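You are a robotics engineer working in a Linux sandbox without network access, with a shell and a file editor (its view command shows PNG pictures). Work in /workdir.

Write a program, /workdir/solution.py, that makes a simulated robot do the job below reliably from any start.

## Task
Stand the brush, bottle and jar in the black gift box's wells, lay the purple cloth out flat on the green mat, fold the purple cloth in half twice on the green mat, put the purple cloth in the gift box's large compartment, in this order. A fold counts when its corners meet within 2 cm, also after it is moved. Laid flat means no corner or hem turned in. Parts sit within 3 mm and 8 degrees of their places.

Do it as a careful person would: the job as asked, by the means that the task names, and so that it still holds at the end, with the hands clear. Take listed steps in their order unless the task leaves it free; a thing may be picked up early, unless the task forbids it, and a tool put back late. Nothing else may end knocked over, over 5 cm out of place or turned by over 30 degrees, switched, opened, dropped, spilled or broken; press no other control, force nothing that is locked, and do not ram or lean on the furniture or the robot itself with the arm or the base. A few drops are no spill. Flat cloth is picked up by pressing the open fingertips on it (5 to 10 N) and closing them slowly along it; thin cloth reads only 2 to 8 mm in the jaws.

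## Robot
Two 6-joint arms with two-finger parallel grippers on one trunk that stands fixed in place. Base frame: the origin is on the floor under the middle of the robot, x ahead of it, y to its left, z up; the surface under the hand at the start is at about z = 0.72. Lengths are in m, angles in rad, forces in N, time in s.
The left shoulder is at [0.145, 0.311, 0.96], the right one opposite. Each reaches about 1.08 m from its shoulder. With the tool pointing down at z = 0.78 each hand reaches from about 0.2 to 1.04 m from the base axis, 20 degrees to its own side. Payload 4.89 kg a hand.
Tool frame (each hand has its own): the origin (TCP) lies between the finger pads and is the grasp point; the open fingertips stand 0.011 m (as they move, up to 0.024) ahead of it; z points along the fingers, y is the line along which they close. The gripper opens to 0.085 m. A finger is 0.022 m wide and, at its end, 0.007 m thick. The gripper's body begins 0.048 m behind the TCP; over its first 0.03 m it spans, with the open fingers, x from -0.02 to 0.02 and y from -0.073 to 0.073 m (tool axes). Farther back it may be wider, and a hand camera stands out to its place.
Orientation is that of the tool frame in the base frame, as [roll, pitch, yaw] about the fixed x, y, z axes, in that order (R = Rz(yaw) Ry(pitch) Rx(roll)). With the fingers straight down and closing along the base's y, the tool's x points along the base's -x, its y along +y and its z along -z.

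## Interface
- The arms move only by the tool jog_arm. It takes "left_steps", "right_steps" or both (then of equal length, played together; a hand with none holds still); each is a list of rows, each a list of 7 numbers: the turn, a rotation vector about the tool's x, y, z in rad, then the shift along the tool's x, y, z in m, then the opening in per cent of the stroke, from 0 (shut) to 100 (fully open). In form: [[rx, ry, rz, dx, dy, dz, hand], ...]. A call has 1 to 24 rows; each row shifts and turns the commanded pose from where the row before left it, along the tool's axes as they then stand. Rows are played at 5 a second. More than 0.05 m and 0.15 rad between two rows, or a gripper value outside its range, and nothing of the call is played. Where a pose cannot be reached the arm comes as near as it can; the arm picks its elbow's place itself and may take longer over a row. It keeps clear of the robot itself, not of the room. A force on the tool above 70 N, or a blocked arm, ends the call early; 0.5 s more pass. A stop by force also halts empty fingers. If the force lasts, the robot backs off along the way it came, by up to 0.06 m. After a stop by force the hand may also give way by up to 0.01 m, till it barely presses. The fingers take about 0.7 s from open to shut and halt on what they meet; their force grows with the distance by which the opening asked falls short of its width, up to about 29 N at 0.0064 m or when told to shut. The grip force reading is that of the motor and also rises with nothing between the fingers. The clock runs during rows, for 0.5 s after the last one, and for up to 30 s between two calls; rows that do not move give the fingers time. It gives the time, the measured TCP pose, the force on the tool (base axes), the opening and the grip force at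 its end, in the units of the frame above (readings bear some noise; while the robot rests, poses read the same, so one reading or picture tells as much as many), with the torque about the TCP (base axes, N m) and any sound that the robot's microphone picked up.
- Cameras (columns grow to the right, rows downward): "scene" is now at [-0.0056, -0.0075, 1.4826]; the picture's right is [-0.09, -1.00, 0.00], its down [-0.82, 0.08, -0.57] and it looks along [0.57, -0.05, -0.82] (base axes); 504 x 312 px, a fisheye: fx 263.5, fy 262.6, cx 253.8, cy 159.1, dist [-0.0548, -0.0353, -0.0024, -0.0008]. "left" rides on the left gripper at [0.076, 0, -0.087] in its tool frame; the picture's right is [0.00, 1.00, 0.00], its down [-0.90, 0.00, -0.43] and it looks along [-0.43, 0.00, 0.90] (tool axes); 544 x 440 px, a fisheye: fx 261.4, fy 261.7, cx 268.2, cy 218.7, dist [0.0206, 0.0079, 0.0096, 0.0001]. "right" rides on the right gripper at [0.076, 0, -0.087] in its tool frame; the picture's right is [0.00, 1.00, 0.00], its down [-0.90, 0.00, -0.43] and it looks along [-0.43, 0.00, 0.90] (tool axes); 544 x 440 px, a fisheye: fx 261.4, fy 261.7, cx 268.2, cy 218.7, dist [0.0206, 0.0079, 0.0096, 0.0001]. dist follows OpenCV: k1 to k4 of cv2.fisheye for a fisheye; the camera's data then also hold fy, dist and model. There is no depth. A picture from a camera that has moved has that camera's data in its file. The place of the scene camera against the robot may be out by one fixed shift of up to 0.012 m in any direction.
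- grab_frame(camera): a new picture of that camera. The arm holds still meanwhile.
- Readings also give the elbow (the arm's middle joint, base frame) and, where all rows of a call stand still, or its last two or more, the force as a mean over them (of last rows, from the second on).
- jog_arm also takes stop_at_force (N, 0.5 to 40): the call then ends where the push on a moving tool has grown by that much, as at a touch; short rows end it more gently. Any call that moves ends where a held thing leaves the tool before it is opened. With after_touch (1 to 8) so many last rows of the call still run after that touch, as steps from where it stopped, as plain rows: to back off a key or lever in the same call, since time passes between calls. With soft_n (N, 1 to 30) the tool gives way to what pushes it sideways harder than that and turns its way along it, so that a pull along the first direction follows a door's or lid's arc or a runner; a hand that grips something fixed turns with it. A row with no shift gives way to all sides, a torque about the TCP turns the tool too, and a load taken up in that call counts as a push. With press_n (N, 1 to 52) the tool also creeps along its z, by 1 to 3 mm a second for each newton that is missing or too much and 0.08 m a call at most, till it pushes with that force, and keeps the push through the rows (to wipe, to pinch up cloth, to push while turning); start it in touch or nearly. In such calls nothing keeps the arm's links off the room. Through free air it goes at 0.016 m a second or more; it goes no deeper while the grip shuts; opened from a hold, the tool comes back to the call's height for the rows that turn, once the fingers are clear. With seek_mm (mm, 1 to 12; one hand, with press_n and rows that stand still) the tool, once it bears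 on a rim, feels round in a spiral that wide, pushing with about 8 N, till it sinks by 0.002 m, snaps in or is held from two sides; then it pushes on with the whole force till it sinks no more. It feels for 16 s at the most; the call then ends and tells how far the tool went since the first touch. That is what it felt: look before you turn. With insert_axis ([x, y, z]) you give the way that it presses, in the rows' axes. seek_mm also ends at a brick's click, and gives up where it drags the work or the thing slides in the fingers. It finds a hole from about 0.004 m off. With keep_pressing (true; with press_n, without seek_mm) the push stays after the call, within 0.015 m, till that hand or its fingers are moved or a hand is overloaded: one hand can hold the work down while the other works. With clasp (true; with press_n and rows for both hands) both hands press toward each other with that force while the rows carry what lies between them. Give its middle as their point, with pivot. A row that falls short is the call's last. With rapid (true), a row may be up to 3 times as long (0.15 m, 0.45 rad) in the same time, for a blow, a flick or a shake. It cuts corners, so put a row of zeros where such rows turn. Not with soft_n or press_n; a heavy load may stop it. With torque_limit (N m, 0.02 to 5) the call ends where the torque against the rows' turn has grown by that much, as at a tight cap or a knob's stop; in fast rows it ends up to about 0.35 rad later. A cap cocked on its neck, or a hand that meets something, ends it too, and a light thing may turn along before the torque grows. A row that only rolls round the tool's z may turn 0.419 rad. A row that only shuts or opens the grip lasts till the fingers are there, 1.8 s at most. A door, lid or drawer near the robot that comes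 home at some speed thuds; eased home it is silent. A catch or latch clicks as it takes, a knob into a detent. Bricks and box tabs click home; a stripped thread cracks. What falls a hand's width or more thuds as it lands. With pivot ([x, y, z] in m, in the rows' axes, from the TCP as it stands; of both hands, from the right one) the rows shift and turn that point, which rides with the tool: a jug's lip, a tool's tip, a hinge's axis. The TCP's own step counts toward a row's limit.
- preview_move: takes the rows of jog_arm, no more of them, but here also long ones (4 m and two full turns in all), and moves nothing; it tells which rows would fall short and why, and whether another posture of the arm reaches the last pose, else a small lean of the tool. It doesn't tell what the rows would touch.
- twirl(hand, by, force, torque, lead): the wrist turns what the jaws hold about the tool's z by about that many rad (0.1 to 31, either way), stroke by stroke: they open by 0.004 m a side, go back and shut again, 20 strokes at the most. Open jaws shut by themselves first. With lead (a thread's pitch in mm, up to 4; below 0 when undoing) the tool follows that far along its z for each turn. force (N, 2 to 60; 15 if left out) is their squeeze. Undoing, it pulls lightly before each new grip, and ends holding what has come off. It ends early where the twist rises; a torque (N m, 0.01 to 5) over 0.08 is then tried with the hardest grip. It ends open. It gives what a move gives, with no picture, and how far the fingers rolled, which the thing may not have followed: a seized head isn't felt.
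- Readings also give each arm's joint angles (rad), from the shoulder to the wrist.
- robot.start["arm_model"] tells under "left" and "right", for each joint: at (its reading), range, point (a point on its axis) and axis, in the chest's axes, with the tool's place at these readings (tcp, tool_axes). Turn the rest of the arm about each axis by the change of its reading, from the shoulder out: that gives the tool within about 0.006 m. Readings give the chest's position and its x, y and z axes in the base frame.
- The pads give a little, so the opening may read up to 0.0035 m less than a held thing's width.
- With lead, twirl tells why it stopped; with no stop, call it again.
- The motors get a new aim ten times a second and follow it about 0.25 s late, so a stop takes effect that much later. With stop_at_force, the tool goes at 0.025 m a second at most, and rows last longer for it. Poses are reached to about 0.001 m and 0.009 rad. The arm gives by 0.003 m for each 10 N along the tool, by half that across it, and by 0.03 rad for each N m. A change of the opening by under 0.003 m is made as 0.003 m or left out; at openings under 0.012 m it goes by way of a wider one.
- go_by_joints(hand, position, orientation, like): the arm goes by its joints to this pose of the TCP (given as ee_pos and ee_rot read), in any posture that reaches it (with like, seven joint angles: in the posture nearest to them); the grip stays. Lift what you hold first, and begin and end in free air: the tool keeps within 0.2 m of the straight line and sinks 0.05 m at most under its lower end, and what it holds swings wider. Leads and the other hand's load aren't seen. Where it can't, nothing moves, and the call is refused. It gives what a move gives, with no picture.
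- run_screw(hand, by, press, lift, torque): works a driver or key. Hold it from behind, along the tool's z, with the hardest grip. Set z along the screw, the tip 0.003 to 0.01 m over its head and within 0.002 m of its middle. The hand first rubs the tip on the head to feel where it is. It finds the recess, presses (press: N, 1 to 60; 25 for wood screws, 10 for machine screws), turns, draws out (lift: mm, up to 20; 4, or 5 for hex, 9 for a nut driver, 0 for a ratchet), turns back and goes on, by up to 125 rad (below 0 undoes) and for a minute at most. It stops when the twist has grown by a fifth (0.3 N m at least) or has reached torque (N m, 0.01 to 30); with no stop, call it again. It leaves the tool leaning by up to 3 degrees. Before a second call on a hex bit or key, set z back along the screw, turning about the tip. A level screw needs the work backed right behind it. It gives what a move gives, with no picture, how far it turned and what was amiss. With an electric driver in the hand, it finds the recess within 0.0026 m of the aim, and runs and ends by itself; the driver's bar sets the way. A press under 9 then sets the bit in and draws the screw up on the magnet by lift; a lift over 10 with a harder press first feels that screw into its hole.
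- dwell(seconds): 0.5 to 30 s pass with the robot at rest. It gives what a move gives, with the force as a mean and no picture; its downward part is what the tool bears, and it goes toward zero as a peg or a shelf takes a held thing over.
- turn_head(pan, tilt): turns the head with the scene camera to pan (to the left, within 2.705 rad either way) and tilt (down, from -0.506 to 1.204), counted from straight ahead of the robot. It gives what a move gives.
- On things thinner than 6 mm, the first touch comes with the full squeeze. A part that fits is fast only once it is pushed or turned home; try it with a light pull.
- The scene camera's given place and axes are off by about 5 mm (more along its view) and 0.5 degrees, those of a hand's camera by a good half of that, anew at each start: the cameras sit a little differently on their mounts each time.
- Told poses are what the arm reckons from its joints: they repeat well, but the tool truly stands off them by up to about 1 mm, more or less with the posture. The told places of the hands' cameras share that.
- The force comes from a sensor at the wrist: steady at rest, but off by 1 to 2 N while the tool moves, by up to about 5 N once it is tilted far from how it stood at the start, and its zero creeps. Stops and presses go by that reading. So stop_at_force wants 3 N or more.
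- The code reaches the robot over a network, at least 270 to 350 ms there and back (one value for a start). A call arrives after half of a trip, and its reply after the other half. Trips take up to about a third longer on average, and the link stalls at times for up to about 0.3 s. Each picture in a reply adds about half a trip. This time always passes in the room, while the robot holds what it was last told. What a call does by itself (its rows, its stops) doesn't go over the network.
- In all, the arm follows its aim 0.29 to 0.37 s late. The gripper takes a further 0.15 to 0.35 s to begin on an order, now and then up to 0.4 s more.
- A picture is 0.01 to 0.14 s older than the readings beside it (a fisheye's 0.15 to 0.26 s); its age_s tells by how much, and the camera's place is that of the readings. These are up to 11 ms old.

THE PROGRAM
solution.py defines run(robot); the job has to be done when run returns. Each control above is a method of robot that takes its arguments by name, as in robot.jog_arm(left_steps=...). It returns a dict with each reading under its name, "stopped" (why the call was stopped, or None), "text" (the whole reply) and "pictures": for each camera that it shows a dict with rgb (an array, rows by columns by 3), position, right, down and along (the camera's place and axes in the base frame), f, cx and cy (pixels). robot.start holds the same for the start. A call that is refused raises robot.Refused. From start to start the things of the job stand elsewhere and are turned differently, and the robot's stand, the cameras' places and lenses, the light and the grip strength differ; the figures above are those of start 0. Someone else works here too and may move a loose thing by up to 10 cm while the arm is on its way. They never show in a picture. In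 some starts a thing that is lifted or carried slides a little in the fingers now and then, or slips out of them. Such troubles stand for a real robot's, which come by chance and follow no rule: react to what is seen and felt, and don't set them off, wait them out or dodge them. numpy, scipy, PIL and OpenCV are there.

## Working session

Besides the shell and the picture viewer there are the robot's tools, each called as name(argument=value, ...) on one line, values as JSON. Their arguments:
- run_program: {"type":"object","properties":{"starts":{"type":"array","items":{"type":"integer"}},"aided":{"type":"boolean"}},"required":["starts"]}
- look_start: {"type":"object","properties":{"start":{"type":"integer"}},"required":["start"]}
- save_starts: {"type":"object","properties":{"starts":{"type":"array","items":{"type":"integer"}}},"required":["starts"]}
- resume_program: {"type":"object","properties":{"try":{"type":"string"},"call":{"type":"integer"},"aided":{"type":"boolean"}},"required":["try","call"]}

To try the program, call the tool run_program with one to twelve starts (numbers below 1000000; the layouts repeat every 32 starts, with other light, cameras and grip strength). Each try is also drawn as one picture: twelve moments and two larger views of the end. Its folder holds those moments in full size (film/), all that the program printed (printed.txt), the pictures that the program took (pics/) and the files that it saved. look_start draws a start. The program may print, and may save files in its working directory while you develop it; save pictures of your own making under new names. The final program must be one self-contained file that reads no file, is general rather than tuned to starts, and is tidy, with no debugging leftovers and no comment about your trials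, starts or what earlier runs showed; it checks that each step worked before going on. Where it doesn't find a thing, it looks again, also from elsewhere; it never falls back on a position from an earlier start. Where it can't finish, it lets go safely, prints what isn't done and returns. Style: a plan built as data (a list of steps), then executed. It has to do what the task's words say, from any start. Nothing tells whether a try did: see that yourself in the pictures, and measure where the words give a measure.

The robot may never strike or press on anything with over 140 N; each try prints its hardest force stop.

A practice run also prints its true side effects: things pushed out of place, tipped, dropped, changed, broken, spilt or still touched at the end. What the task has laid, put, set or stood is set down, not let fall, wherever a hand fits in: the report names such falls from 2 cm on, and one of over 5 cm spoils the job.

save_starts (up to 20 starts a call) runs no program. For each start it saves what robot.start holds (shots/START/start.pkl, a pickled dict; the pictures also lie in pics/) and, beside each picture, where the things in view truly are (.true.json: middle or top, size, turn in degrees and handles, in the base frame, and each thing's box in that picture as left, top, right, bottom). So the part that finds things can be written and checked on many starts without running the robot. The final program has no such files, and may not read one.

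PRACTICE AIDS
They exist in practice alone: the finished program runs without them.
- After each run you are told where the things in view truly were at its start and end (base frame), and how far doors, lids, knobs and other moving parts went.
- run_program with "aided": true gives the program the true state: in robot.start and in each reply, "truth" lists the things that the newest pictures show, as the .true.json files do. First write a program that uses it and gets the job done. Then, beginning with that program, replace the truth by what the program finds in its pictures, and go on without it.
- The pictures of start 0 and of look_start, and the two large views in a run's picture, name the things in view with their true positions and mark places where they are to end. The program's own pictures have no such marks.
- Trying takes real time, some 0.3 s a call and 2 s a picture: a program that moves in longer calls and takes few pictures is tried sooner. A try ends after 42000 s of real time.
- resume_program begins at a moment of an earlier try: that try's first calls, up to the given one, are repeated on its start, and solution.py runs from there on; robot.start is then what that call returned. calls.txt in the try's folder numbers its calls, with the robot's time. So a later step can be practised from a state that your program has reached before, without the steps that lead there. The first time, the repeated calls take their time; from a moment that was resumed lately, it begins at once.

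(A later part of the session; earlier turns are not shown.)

```bash
cd /workdir; python t/flat.py 023 | sed 's/.*FLAT/FLAT/' ; python t/flat.py 022 | sed 's/.*FLAT/FLAT/'; for s in 023_start68 023_start74 023_start77 024_start121 024_start127 024_start99; do echo == $s; grep "FOLDED\|untidy\|pinched3\|seen" runs/$s/log.txt | awk '/FOLDED1/{f=1} f' | cut -c1-170; done
```

```text
65 P24 K28 s265 H41 s188 H75 !slipfing P42 K39 s217 H55 !armsway P53 K37 s246 H52 s236 H60 s210 H82 s200
66 P18 K31 s235 H41 s179 H55 s229 H79 s197 R93(26) slide R97(13) i2 R96(11) H96 s228 R97(8) i2 R95(21) i2 R96(16) P96 K41 s188 H66 s208
FLAT@356 F1:4/13 F2:104 !fingclot F2:104 F2:130 !fingclot F2:128 F2:125 !purpcomp
FLAT@298 F1:5/9 F2:23 F2:12
71 P18 K30 s275 H33 s257 H46 s183 H81 s215 H93 s209 H93 s213 H89 s208 H94 s222 H95 s214 H94 s209 H96 s220
FLAT@223 F1:18/12 F2:22 F2:22 F2:21
FLAT@374 F1:9/12 F2:16 F2:19 F2:19
80 P30 K35 s294 H38 s196 H76 !armway H76 s230 H95 s215 H95 s222 H95 s198 H93 s198 H95 s221 H96 s218
82 P20 K28 s248 H62 s213 H90 s217 H95 s212 H91 s216 H95 s217 H95 s213 H95 s217 H97 s208 H96 s213
86 P22 K35 s219 H45 s222 H79 s229 R94(18) i2 R97(12) H97 s231 R97(18) i2 R97(17) i2 R98(18) P98 K37 s199 H62 s229 H94 s211
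89 P21 K24 s188 H31 s237 P33 K28 s205 H38 s207 P40 K33 s168 H68 s205 H91 s217 R99(20) slide R97(18) i2 R98(20) i2 R99(18) i2 R98(18) R99(18) i2 R98(18) H98 s208
FLAT@236 F1:43/23 F2:180 !fingclot F2:181 F2:183 !purpcomp !purpsigh
32 P18 K38 s207 P42 K38 s222 H42 s331 P45 K43 s195 P39 K33 s323 H45 s230 H91 s210 R95(18) slide
FLAT@194 F1:5/4 F2:17 F2:16 P27 K25 s173 P21 K46 s214 H90 s218 R96(24) slide R98(8) i2 R97(9) slide R98(10) i2
FLAT@240 F1:6/33 F2:56 F2:60 P28 P20 K53 s187 H74 s230 H93 s218 H94 s221 H98 s226 H95 s218
FLAT@429 F1:1/11 F2:11 F2:14
FLAT@223 F1:10/27 F2:36 F2:123 !purpcomp P28 K40 s253 H76 s212
FLAT@300 F1:5/22 F2:39 F2:22
FLAT@270 F1:10/2 F2:26 F2:15
46 P20 K28 s276 H43 s298 P42 K38 s192 H59 s231 H89 s213 H88 !purpfing K54 s181 P64 K63 s174 H82 s217
FLAT@248 F1:10/7 !fingfold F1:10/3 !fingfold F1:10/4 !fingfold F1:10/3 !fingfold
49 P27 K26 s279 H38 s191 H67 s220 H89 s206 R95(24) slide R97(18) i2 R98(16) i2 R97(18) i2 R97(19) H97 s213 R96(17) i2 R98(13) i2 R95(22) i2 R97(20) i2
FLAT@220 F1:10/9 F2:29 F2:32 P26 K28 s222 H36 s348 H49 s186 H68 !slipfing K59 s203 H60 s224
FLAT@482 F1:10/19 !fingfold F1:7/22 F2:78 F2:176 !purpcomp
== 023_start68
 779.2 FOLDED1 [(5, [2, 4, 3]), (9, [-3, 8, 1])]
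 852.2      seen 0.26 [145 149 146 152] gaps [1 3 2 8] [1 3 2 8] flaw 149.4
 852.2 FOLDED2 23 [[-1, 1, 12], [-7, 2, 2], [-5, 2, 1], [14, -6, 5]]
 906.7      pinched3 v 107 [0.0032] [[-133, -69, -10], [-138, -67, -19], [-136, -67, -20], [-118, -77, -16]]
 936.8      seen 0.26 [148 149 148 144] gaps [1 1 4 2] [1 1 4 2] flaw 142.3
 936.8 FOLDED2 12 [[-1, 2, 23], [-3, 2, 17], [-1, -1, 17], [6, -3, 15]]
== 023_start74
 775.2 FOLDED1 [(18, [3, -1, 18]), (12, [-6, -6, 8])]
 837.2      seen 0.26 [142 150 146 146] gaps [2 1 5 2] [2 1 5 2] flaw 144.0
 837.2 FOLDED2 22 [[3, 1, 21], [-5, -2, 2], [-4, -3, 1], [7, 4, 1]]
 863.8      pinched3 v 104 [0.0032] [[-126, 75, 0], [-133, 72, -19], [-132, 71, -20], [-121, 76, -20]]
 889.9      seen 0.26 [142 150 147 146] gaps [1 1 6 1] [1 1 6 1] flaw 142.8
 889.9 FOLDED2 22 [[2, 1, 22], [-5, -3, 2], [-4, -2, 1], [6, 5, 1]]
 936.3      pinched3 v 115 [0.0032] [[-127, 72, 1], [-134, 70, -18], [-133, 71, -19], [-123, 76, -19]]
 963.7      seen 0.27 [143 149 152 147] gaps [1 1 3 0] [1 1 3 0] flaw 141.0
 963.7 FOLDED2 21 [[2, -1, 34], [-4, -2, 15], [-1, 1, 14], [3, 2, 13]]
== 023_start77
 841.2 FOLDED1 [(9, [6, 2, -7]), (12, [6, -2, -10])]
 903.8      seen 0.26 [150 148 145 144] gaps [1 1 4 1] [1 1 4 1] flaw 142.9
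 903.8 FOLDED2 16 [[-4, 4, 8], [-4, 4, 6], [6, -6, 1], [2, -2, 13]]
 930.0      pinched3 v 109 [0.0036] [[-133, -65, -12], [-133, -65, -14], [-123, -76, -19], [-126, -72, -7]]
 956.1      seen 0.26 [148 150 146 142] gaps [ 2 -1  8  0] [ 2 -1 10  0] flaw 141.8
 956.1 FOLDED2 19 [[-6, 5, 7], [-3, 2, 7], [7, -8, 1], [1, 1, 13]]
1001.8      pinched3 v 120 [0.0053] [[-138, -63, -13], [-135, -66, -13], [-126, -76, -19], [-131, -67, -7]]
1030.2      seen 0.27 [147 153 147 145] gaps [1 0 4 2] [1 0 4 2] flaw 141.6
1030.2 FOLDED2 19 [[-6, 4, 21], [-5, 2, 21], [8, -7, 13], [2, 1, 25]]
== 024_start121
 711.6 FOLDED1 [(3, [1, 1, -3]), (8, [0, -8, 0])]
 787.4      seen 0.26 [141 151 147 148] gaps [11  2 10  2] [12  2 10  2] flaw 151.1
 787.4 FOLDED2 16 [[-3, -3, 12], [-4, -6, 3], [2, 5, 1], [4, 3, 14]]
 787.4      untidy 0.0107 0.025
 812.5      pinched3 v 101 [0.0039] [[-133, 68, -8], [-135, 65, -17], [-129, 76, -19], [-126, 74, -5]]
 837.3      seen 0.26 [140 152 150 144] gaps [9 4 9 2] [10  4  9  2] flaw 151.9
 837.3 FOLDED2 18 [[-1, -2, 12], [-3, -2, 4], [3, 6, 1], [0, -2, 17]]
 847.8      untidy 0.0094 0.025
 862.1      pinched3 v 109 [0.0036] [[-131, 69, -8], [-134, 69, -16], [-127, 77, -19], [-130, 69, -3]]
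 887.1      seen 0.26 [139 151 152 144] gaps [10  3 11  2] [12  3 11  2] flaw 153.0
 887.1 FOLDED2 21 [[-1, -2, 13], [-3, 0, 3], [4, 7, 1], [-1, -4, 18]]
 897.9      untidy 0.0108 0.025
 897.9      untidy 0.0108 0.0135
 938.0      pinched3 v 120 [0.0036] [[-131, 68, -7], [-133, 71, -17], [-126, 77, -19], [-132, 68, -2]]
 967.8      seen 0.26 [153 148 145 141] gaps [ 4  6  2 10] [ 4  6  2 12] flaw 151.5
 967.8 FOLDED2 18 [[2, 0, 26], [-4, -1, 17], [1, 3, 13], [1, -1, 31]]
 978.0      untidy 0.0098 0.0135
1084.2   inhand stuck v 146 true [-0.4 -0.2 -0.3] 0 seen [ 0.8  0.  -1.2] 0.65 open 0.0304
== 024_start127
 637.6 FOLDED1 [(8, [-2, -5, -6]), (5, [4, -2, -2])]
 703.3      seen 0.26 [150 143 159 144] gaps [ 2  3 18  5] [ 2  3 35  5] flaw 148.9
 703.3 FOLDED2 26 [[-4, 13, 2], [-1, -11, 1], [-1, -12, 3], [6, 10, 1]]
 703.3      untidy 0.0175 0.025
 729.4      pinched3 v 103 [0.0045] [[-125, -59, -19], [-119, -82, -20], [-117, -83, -18], [-115, -61, -20]]
 755.2      seen 0.26 [144 147 158 148] gaps [ 4  0 16  6] [ 4  0 20  6] flaw 148.3
 755.2 FOLDED2 17 [[-5, 7, 1], [-2, -4, 1], [2, -8, 4], [6, 5, 1]]
 766.3      untidy 0.0156 0.025
 781.6      pinched3 v 111 [0.0035] [[-126, -65, -20], [-121, -77, -20], [-117, -80, -17], [-115, -68, -20]]
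 808.4      seen 0.26 [144 146 154 149] gaps [4 2 9 6] [4 2 9 6] flaw 148.3
 808.4 FOLDED2 14 [[-6, 5, 2], [-2, -2, 2], [3, -6, 6], [5, 3, 1]]
 819.2      untidy 0.0089 0.025
 819.2      untidy 0.0089 0.0135
 856.7      pinched3 v 122 [0.0029] [[-133, -68, -19], [-130, -75, -19], [-126, -78, -16], [-123, -71, -20]]
 886.9      seen 0.26 [144 147 148 149] gaps [3 0 6 5] [3 0 6 5] flaw 147.6
 886.9 FOLDED2 8 [[-2, 0, 14], [-3, 1, 16], [1, -3, 19], [4, 1, 13]]
 898.0      untidy 0.0061 0.0135
== 024_start99
 829.5 FOLDED1 [(5, [3, 3, -2]), (7, [2, 5, -4])]
 900.4      seen 0.26 [147 148 148 145] gaps [1 6 4 2] [1 6 4 2] flaw 147.3
 900.4 FOLDED2 16 [[-3, -1, 3], [-4, -5, 5], [1, 2, 16], [5, 3, 1]]
 900.4      untidy 0.0056 0.025
 926.5      pinched3 v 117 [0.0035] [[-133, 71, -18], [-134, 67, -16], [-130, 74, -6], [-126, 75, -20]]
 952.2      seen 0.26 [147 146 147 144] gaps [2 4 1 1] [2 4 1 1] flaw 147.7
 952.2 FOLDED2 13 [[-2, 2, 2], [-3, -4, 4], [-1, 0, 12], [5, 3, 1]]
 963.1      untidy 0.0044 0.025
 963.1      untidy 0.0044 0.0135
1000.6      pinched3 v 128 [0.0035] [[-132, 74, -20], [-133, 67, -17], [-131, 71, -10], [-125, 74, -20]]
1033.5      seen 0.26 [145 146 149 149] gaps [1 1 3 2] [1 1 3 2] flaw 147.2
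1033.5 FOLDED2 11 [[-1, 3, 14], [-2, -3, 17], [-1, -1, 23], [3, 2, 13]]
1042.7      untidy 0.0033 0.0135
```

```bash
cd /workdir; cat t/rg.py; for s in 103 114 99 127; do echo == $s; grep -A12 "take fold" runs/024_start$s/log.txt | awk '/take fold/{n++} n==2' | cut -c1-260 | head -12; done
```

```text
import sys,re; sys.path.insert(0,'/workdir/dev')
from off import *
N=load('core','things')
ims=[];labs=[]
run=sys.argv[1]
for s in sys.argv[2].split(','):
    L=open(f'/workdir/runs/{run}_start{s}/log.txt').read()
    vs=[int(x) for x in re.findall(r'pinched v (\d+)',L)]
    n=vs[int(sys.argv[3]) if len(sys.argv)>3 else 1]
    for k in (n-2,n-1):
        v=pkl_view(f'/workdir/runs/{run}_start{s}/d/v{k:03d}.pkl')
        im=np.clip(v.rgb[40:330,30:514]*1.4,0,255).astype(np.uint8)
        ims.append(cv2.resize(im,(400,240),interpolation=cv2.INTER_AREA)); labs.append(f'{s} {v.cam}')
show(ims,4,labels=labs)
== 103
 694.3      take fold 0.048 (12, 0.024, 0.006) 0.65
 713.8      press (12, 0.024, 0.006) [('right', [-0.5, -1.2, 13.5], [-0.17, 0.07, -0.02], 0.0036, 0.023), ('left', [1.1, -0.5, 11.0], [0.15, 0.05, 0.02], 0.0036, 0.023)]
 727.0      shut [('right', [-1.0, 0.2, 2.5], 0.0045, 0.0061), ('left', [0.4, -1.1, 0.4], 0.0044, 0.0045)]
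 729.4      nip [('right', [1.56, 0.01, 0.15], 0.0045, 29.5), ('left', [-1.59, -0.01, -0.15], 0.0045, 10.2)]
 729.4      pinched v 87 [0.0045, 0.0045] [[123, 82, -16], [107, 85, -9], [-125, 57, -12], [-132, 65, -18]]
 729.4      reaches [124. 133. 125. 125.]
 729.4      laying 0.76 lead [-1.     0.006] tip 0.6 at [0.548 0.008]
 739.1      hanging v 88 [0.0045, 0.0045] [[-2, 73, -139], [5, 79, -121], [-19, 49, -115], [-6, 63, -137]]
 744.7      carried v 89 [0.0038, 0.0045] [[-136, 77, -8], [-119, 85, -8], [-117, 51, 3], [-136, 70, -6]]
 744.7        lean [array([-0.59,  0.16]), array([-0.6 , -0.16])] [array([0.4958, 0.0545, 0.7284]), array([ 0.4941, -0.0384,  0.729 ])]
 763.0 folded2 v 91 open 0.27 top 40 sides [20 36 29  6] dg [34 24] [[191, 77, 1], [173, 86, 1], [172, 52, 13], [192, 71, 3]]
 763.0      seen 0.26 [157 144 146 138] gaps [1 9 4 2] [1 9 4 2] flaw 154.1
== 114
 822.1      take fold 0.048 (12, 0.024, 0.006) 0.65
 841.3      press (12, 0.024, 0.006) [('right', [-0.1, -0.1, 12.3], [0.11, -0.21, -0.03], 0.0038, 0.0244), ('left', [0.1, 1.6, 11.5], [-0.12, 0.08, -0.01], 0.0034, 0.0237)]
 855.3      shut [('right', [-0.5, 0.2, 4.3], 0.0063, 0.0069), ('left', [-1.0, 0.1, 3.4], 0.0053, 0.0053)]
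 857.6      nip [('right', [1.56, -0.0, 0.15], 0.0039, 32.4), ('left', [-1.57, -0.0, -0.15], 0.0053, 7.0)]
 857.6      pinched v 92 [0.0053, 0.0039] [[-116, 70, -18], [122, 84, -18], [120, 85, -12], [-103, 72, -12]]
 857.6      reaches [115. 130. 125. 115.]
 857.6      laying 0.67 lead [-1.      0.0052] tip 0.6 at [0.548 0.008]
 867.0      hanging v 93 [0.0053, 0.0039] [[-6, 45, -129], [9, 72, -133], [25, 84, -121], [-11, 49, -112]]
 871.9      carried v 94 [0.0048, 0.0044] [[-128, 53, -3], [-126, 76, 4], [-109, 94, -8], [-115, 56, 4]]
 871.9        lean [array([-0.59,  0.16]), array([-0.6 , -0.17])] [array([0.5006, 0.0565, 0.7279]), array([ 0.5022, -0.0393,  0.7307])]
 890.9 folded2 v 96 open 0.29 top 31 sides [24 28 41 15] dg [45 22] [[188, 54, 6], [186, 77, 13], [169, 95, 1], [176, 57, 14]]
 890.9      seen 0.28 [158 168 139 149] gaps [ 0 19  9 12] [ 0 19  9 12] flaw 153.0
== 99
 829.5      take fold 0.048 (12, 0.024, 0.006) 0.7
 848.0      press (12, 0.024, 0.006) [('right', [0.9, 0.3, 12.6], [-0.14, 0.12, 0.02], 0.0046, 0.0245), ('left', [1.2, -0.9, 12.7], [0.34, 0.23, -0.04], 0.0038, 0.0245)]
 866.6      shut [('right', [0.1, 0.3, 2.7], 0.0059, 0.0038), ('left', [1.2, -1.6, 2.4], 0.0039, 0.0056)]
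 868.2      nip [('right', [1.59, -0.0, 0.15], 0.0038, 32.9), ('left', [-1.54, 0.01, -0.15], 0.0056, 5.4)]
 868.2      pinched v 109 [0.0056, 0.0038] [[131, 76, -13], [-128, 70, -18], [-133, 72, -13], [126, 78, -11]]
 868.2      reaches [132. 132. 132. 136.]
 868.2      laying 0.73 lead [-0.9998 -0.019 ] tip 0.6 at [ 0.678 -0.2  ]
 877.4      hanging v 110 [0.0053, 0.0038] [[17, 72, -136], [-7, 66, -136], [-13, 74, -130], [18, 76, -132]]
 882.3      carried v 111 [0.0053, 0.0038] [[-132, 79, -5], [-134, 75, -3], [-128, 81, 8], [-124, 82, -7]]
 882.3        lean [array([-0.6 ,  0.15]), array([-0.6 , -0.15])] [array([ 0.6188, -0.1524,  0.727 ]), array([ 0.6193, -0.2496,  0.7296])]
 900.4 folded2 v 113 open 0.27 top 20 sides [ 5 14 16  9] dg [14 13] [[-9, 35, 3], [-8, 39, 5], [-13, 32, 16], [-17, 31, 1]]
 900.4      seen 0.26 [147 148 148 145] gaps [1 6 4 2] [1 6 4 2] flaw 147.3
== 127
 637.6      take fold 0.044 (12, 0.028, 0.0069) 0.65
 658.2      press (12, 0.028, 0.0069) [('left', [1.2, 1.0, 11.6], [0.06, -0.01, 0.0], 0.0037, 0.0163), ('right', [0.2, 0.5, 12.7], [-0.06, 0.0, 0.01], 0.0032, 0.0163)]
 666.1      shut [('left', [0.2, -0.1, 1.8], 0.0057, 0.0051), ('right', [0.6, 0.7, 3.0], 0.0061, 0.0048)]
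 668.3      nip [('left', [-0.85, 0.1, -0.11], 0.0032, 35.7), ('right', [2.3, -0.1, 0.11], 0.0048, 5.1)]
 668.3      pinched v 95 [0.0032, 0.0048] [[-130, 60, -19], [128, 74, -19], [130, 75, -16], [-123, 58, -13]]
 668.3      reaches [129. 122. 118. 137.]
 668.3      laying 0.86 lead [-0.7512 -0.6601] tip 0.6 at [0.5682 0.1726]
 677.9      hanging v 96 [0.0032, 0.0048] [[1, -50, -140], [-14, -73, -131], [-26, -73, -129], [15, -52, -130]]
 683.0      carried v 97 [0.0032, 0.0048] [[-134, -51, -7], [-131, -74, -8], [-131, -76, -6], [-125, -53, -8]]
 683.0        lean [array([-0.6 ,  0.16]), array([-0.6 , -0.15])] [array([0.4965, 0.1736, 0.7299]), array([0.5605, 0.1011, 0.7284])]
 703.3 folded2 v 99 open 0.27 top 28 sides [25  2 23 10] dg [26 23] [[167, -156, 2], [166, -180, 1], [165, -181, 3], [158, -159, 1]]
 703.3      seen 0.26 [150 143 159 144] gaps [ 2  3 18  5] [ 2  3 35  5] flaw 148.9
```

```bash
cd /workdir; python t/rg.py 024 103 114 99 127 121 108
```

```text
Traceback (most recent call last):
  File "/workdir/t/rg.py", line 9, in <module>
    n=vs[int(sys.argv[3]) if len(sys.argv)>3 else 1]
      ~~^^^^^^^^^^^^^^^^^^^^^^^^^^^^^^^^^^^^^^^^^^^^
IndexError: list index out of range
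```

View /workdir/v/a.png

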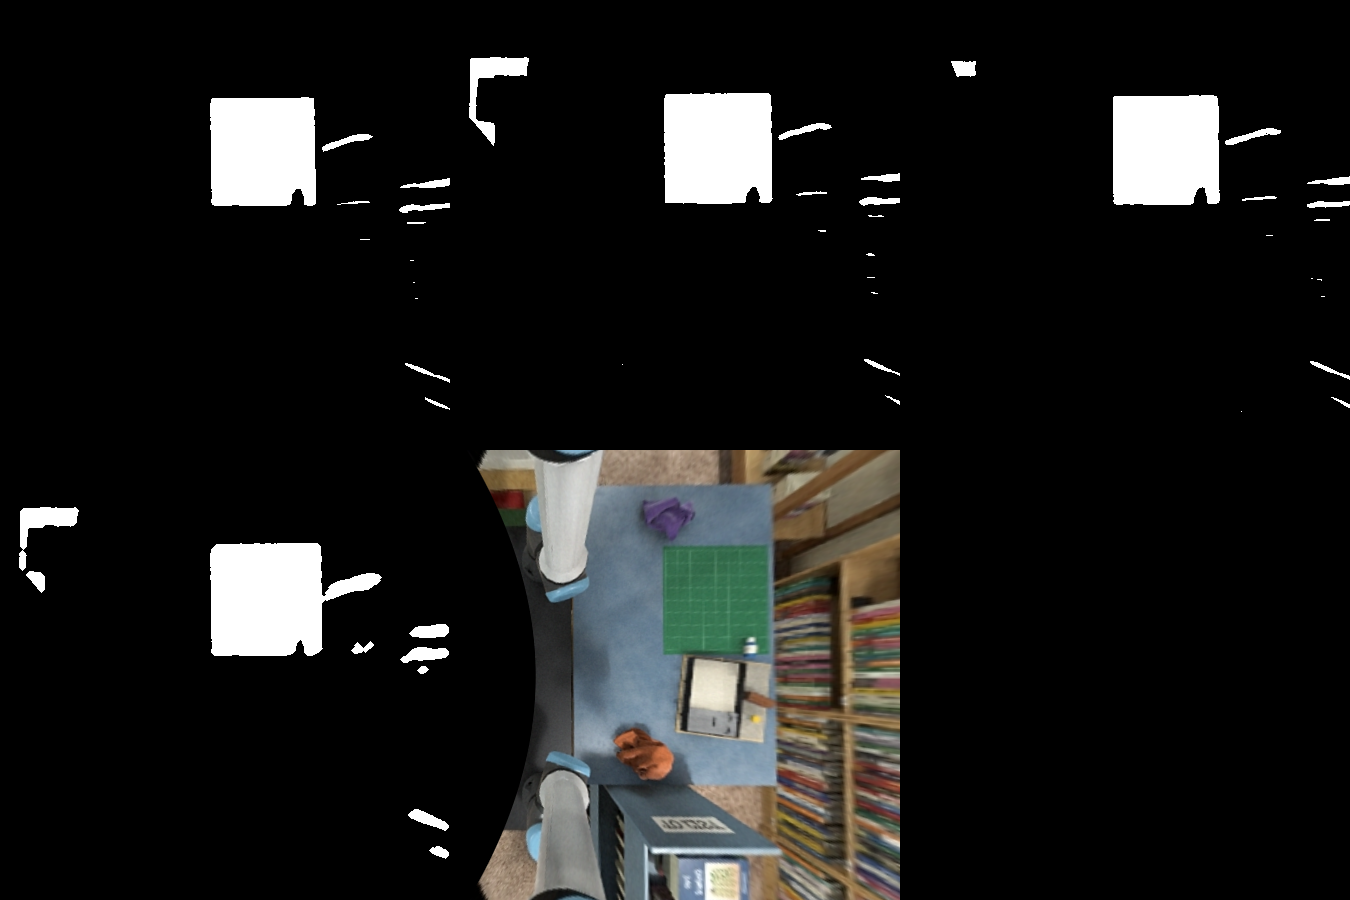

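```bash
cd /workdir; python t/rg.py 024 103,114,99,127,121,108
```

```text
(720, 1600, 3)
```

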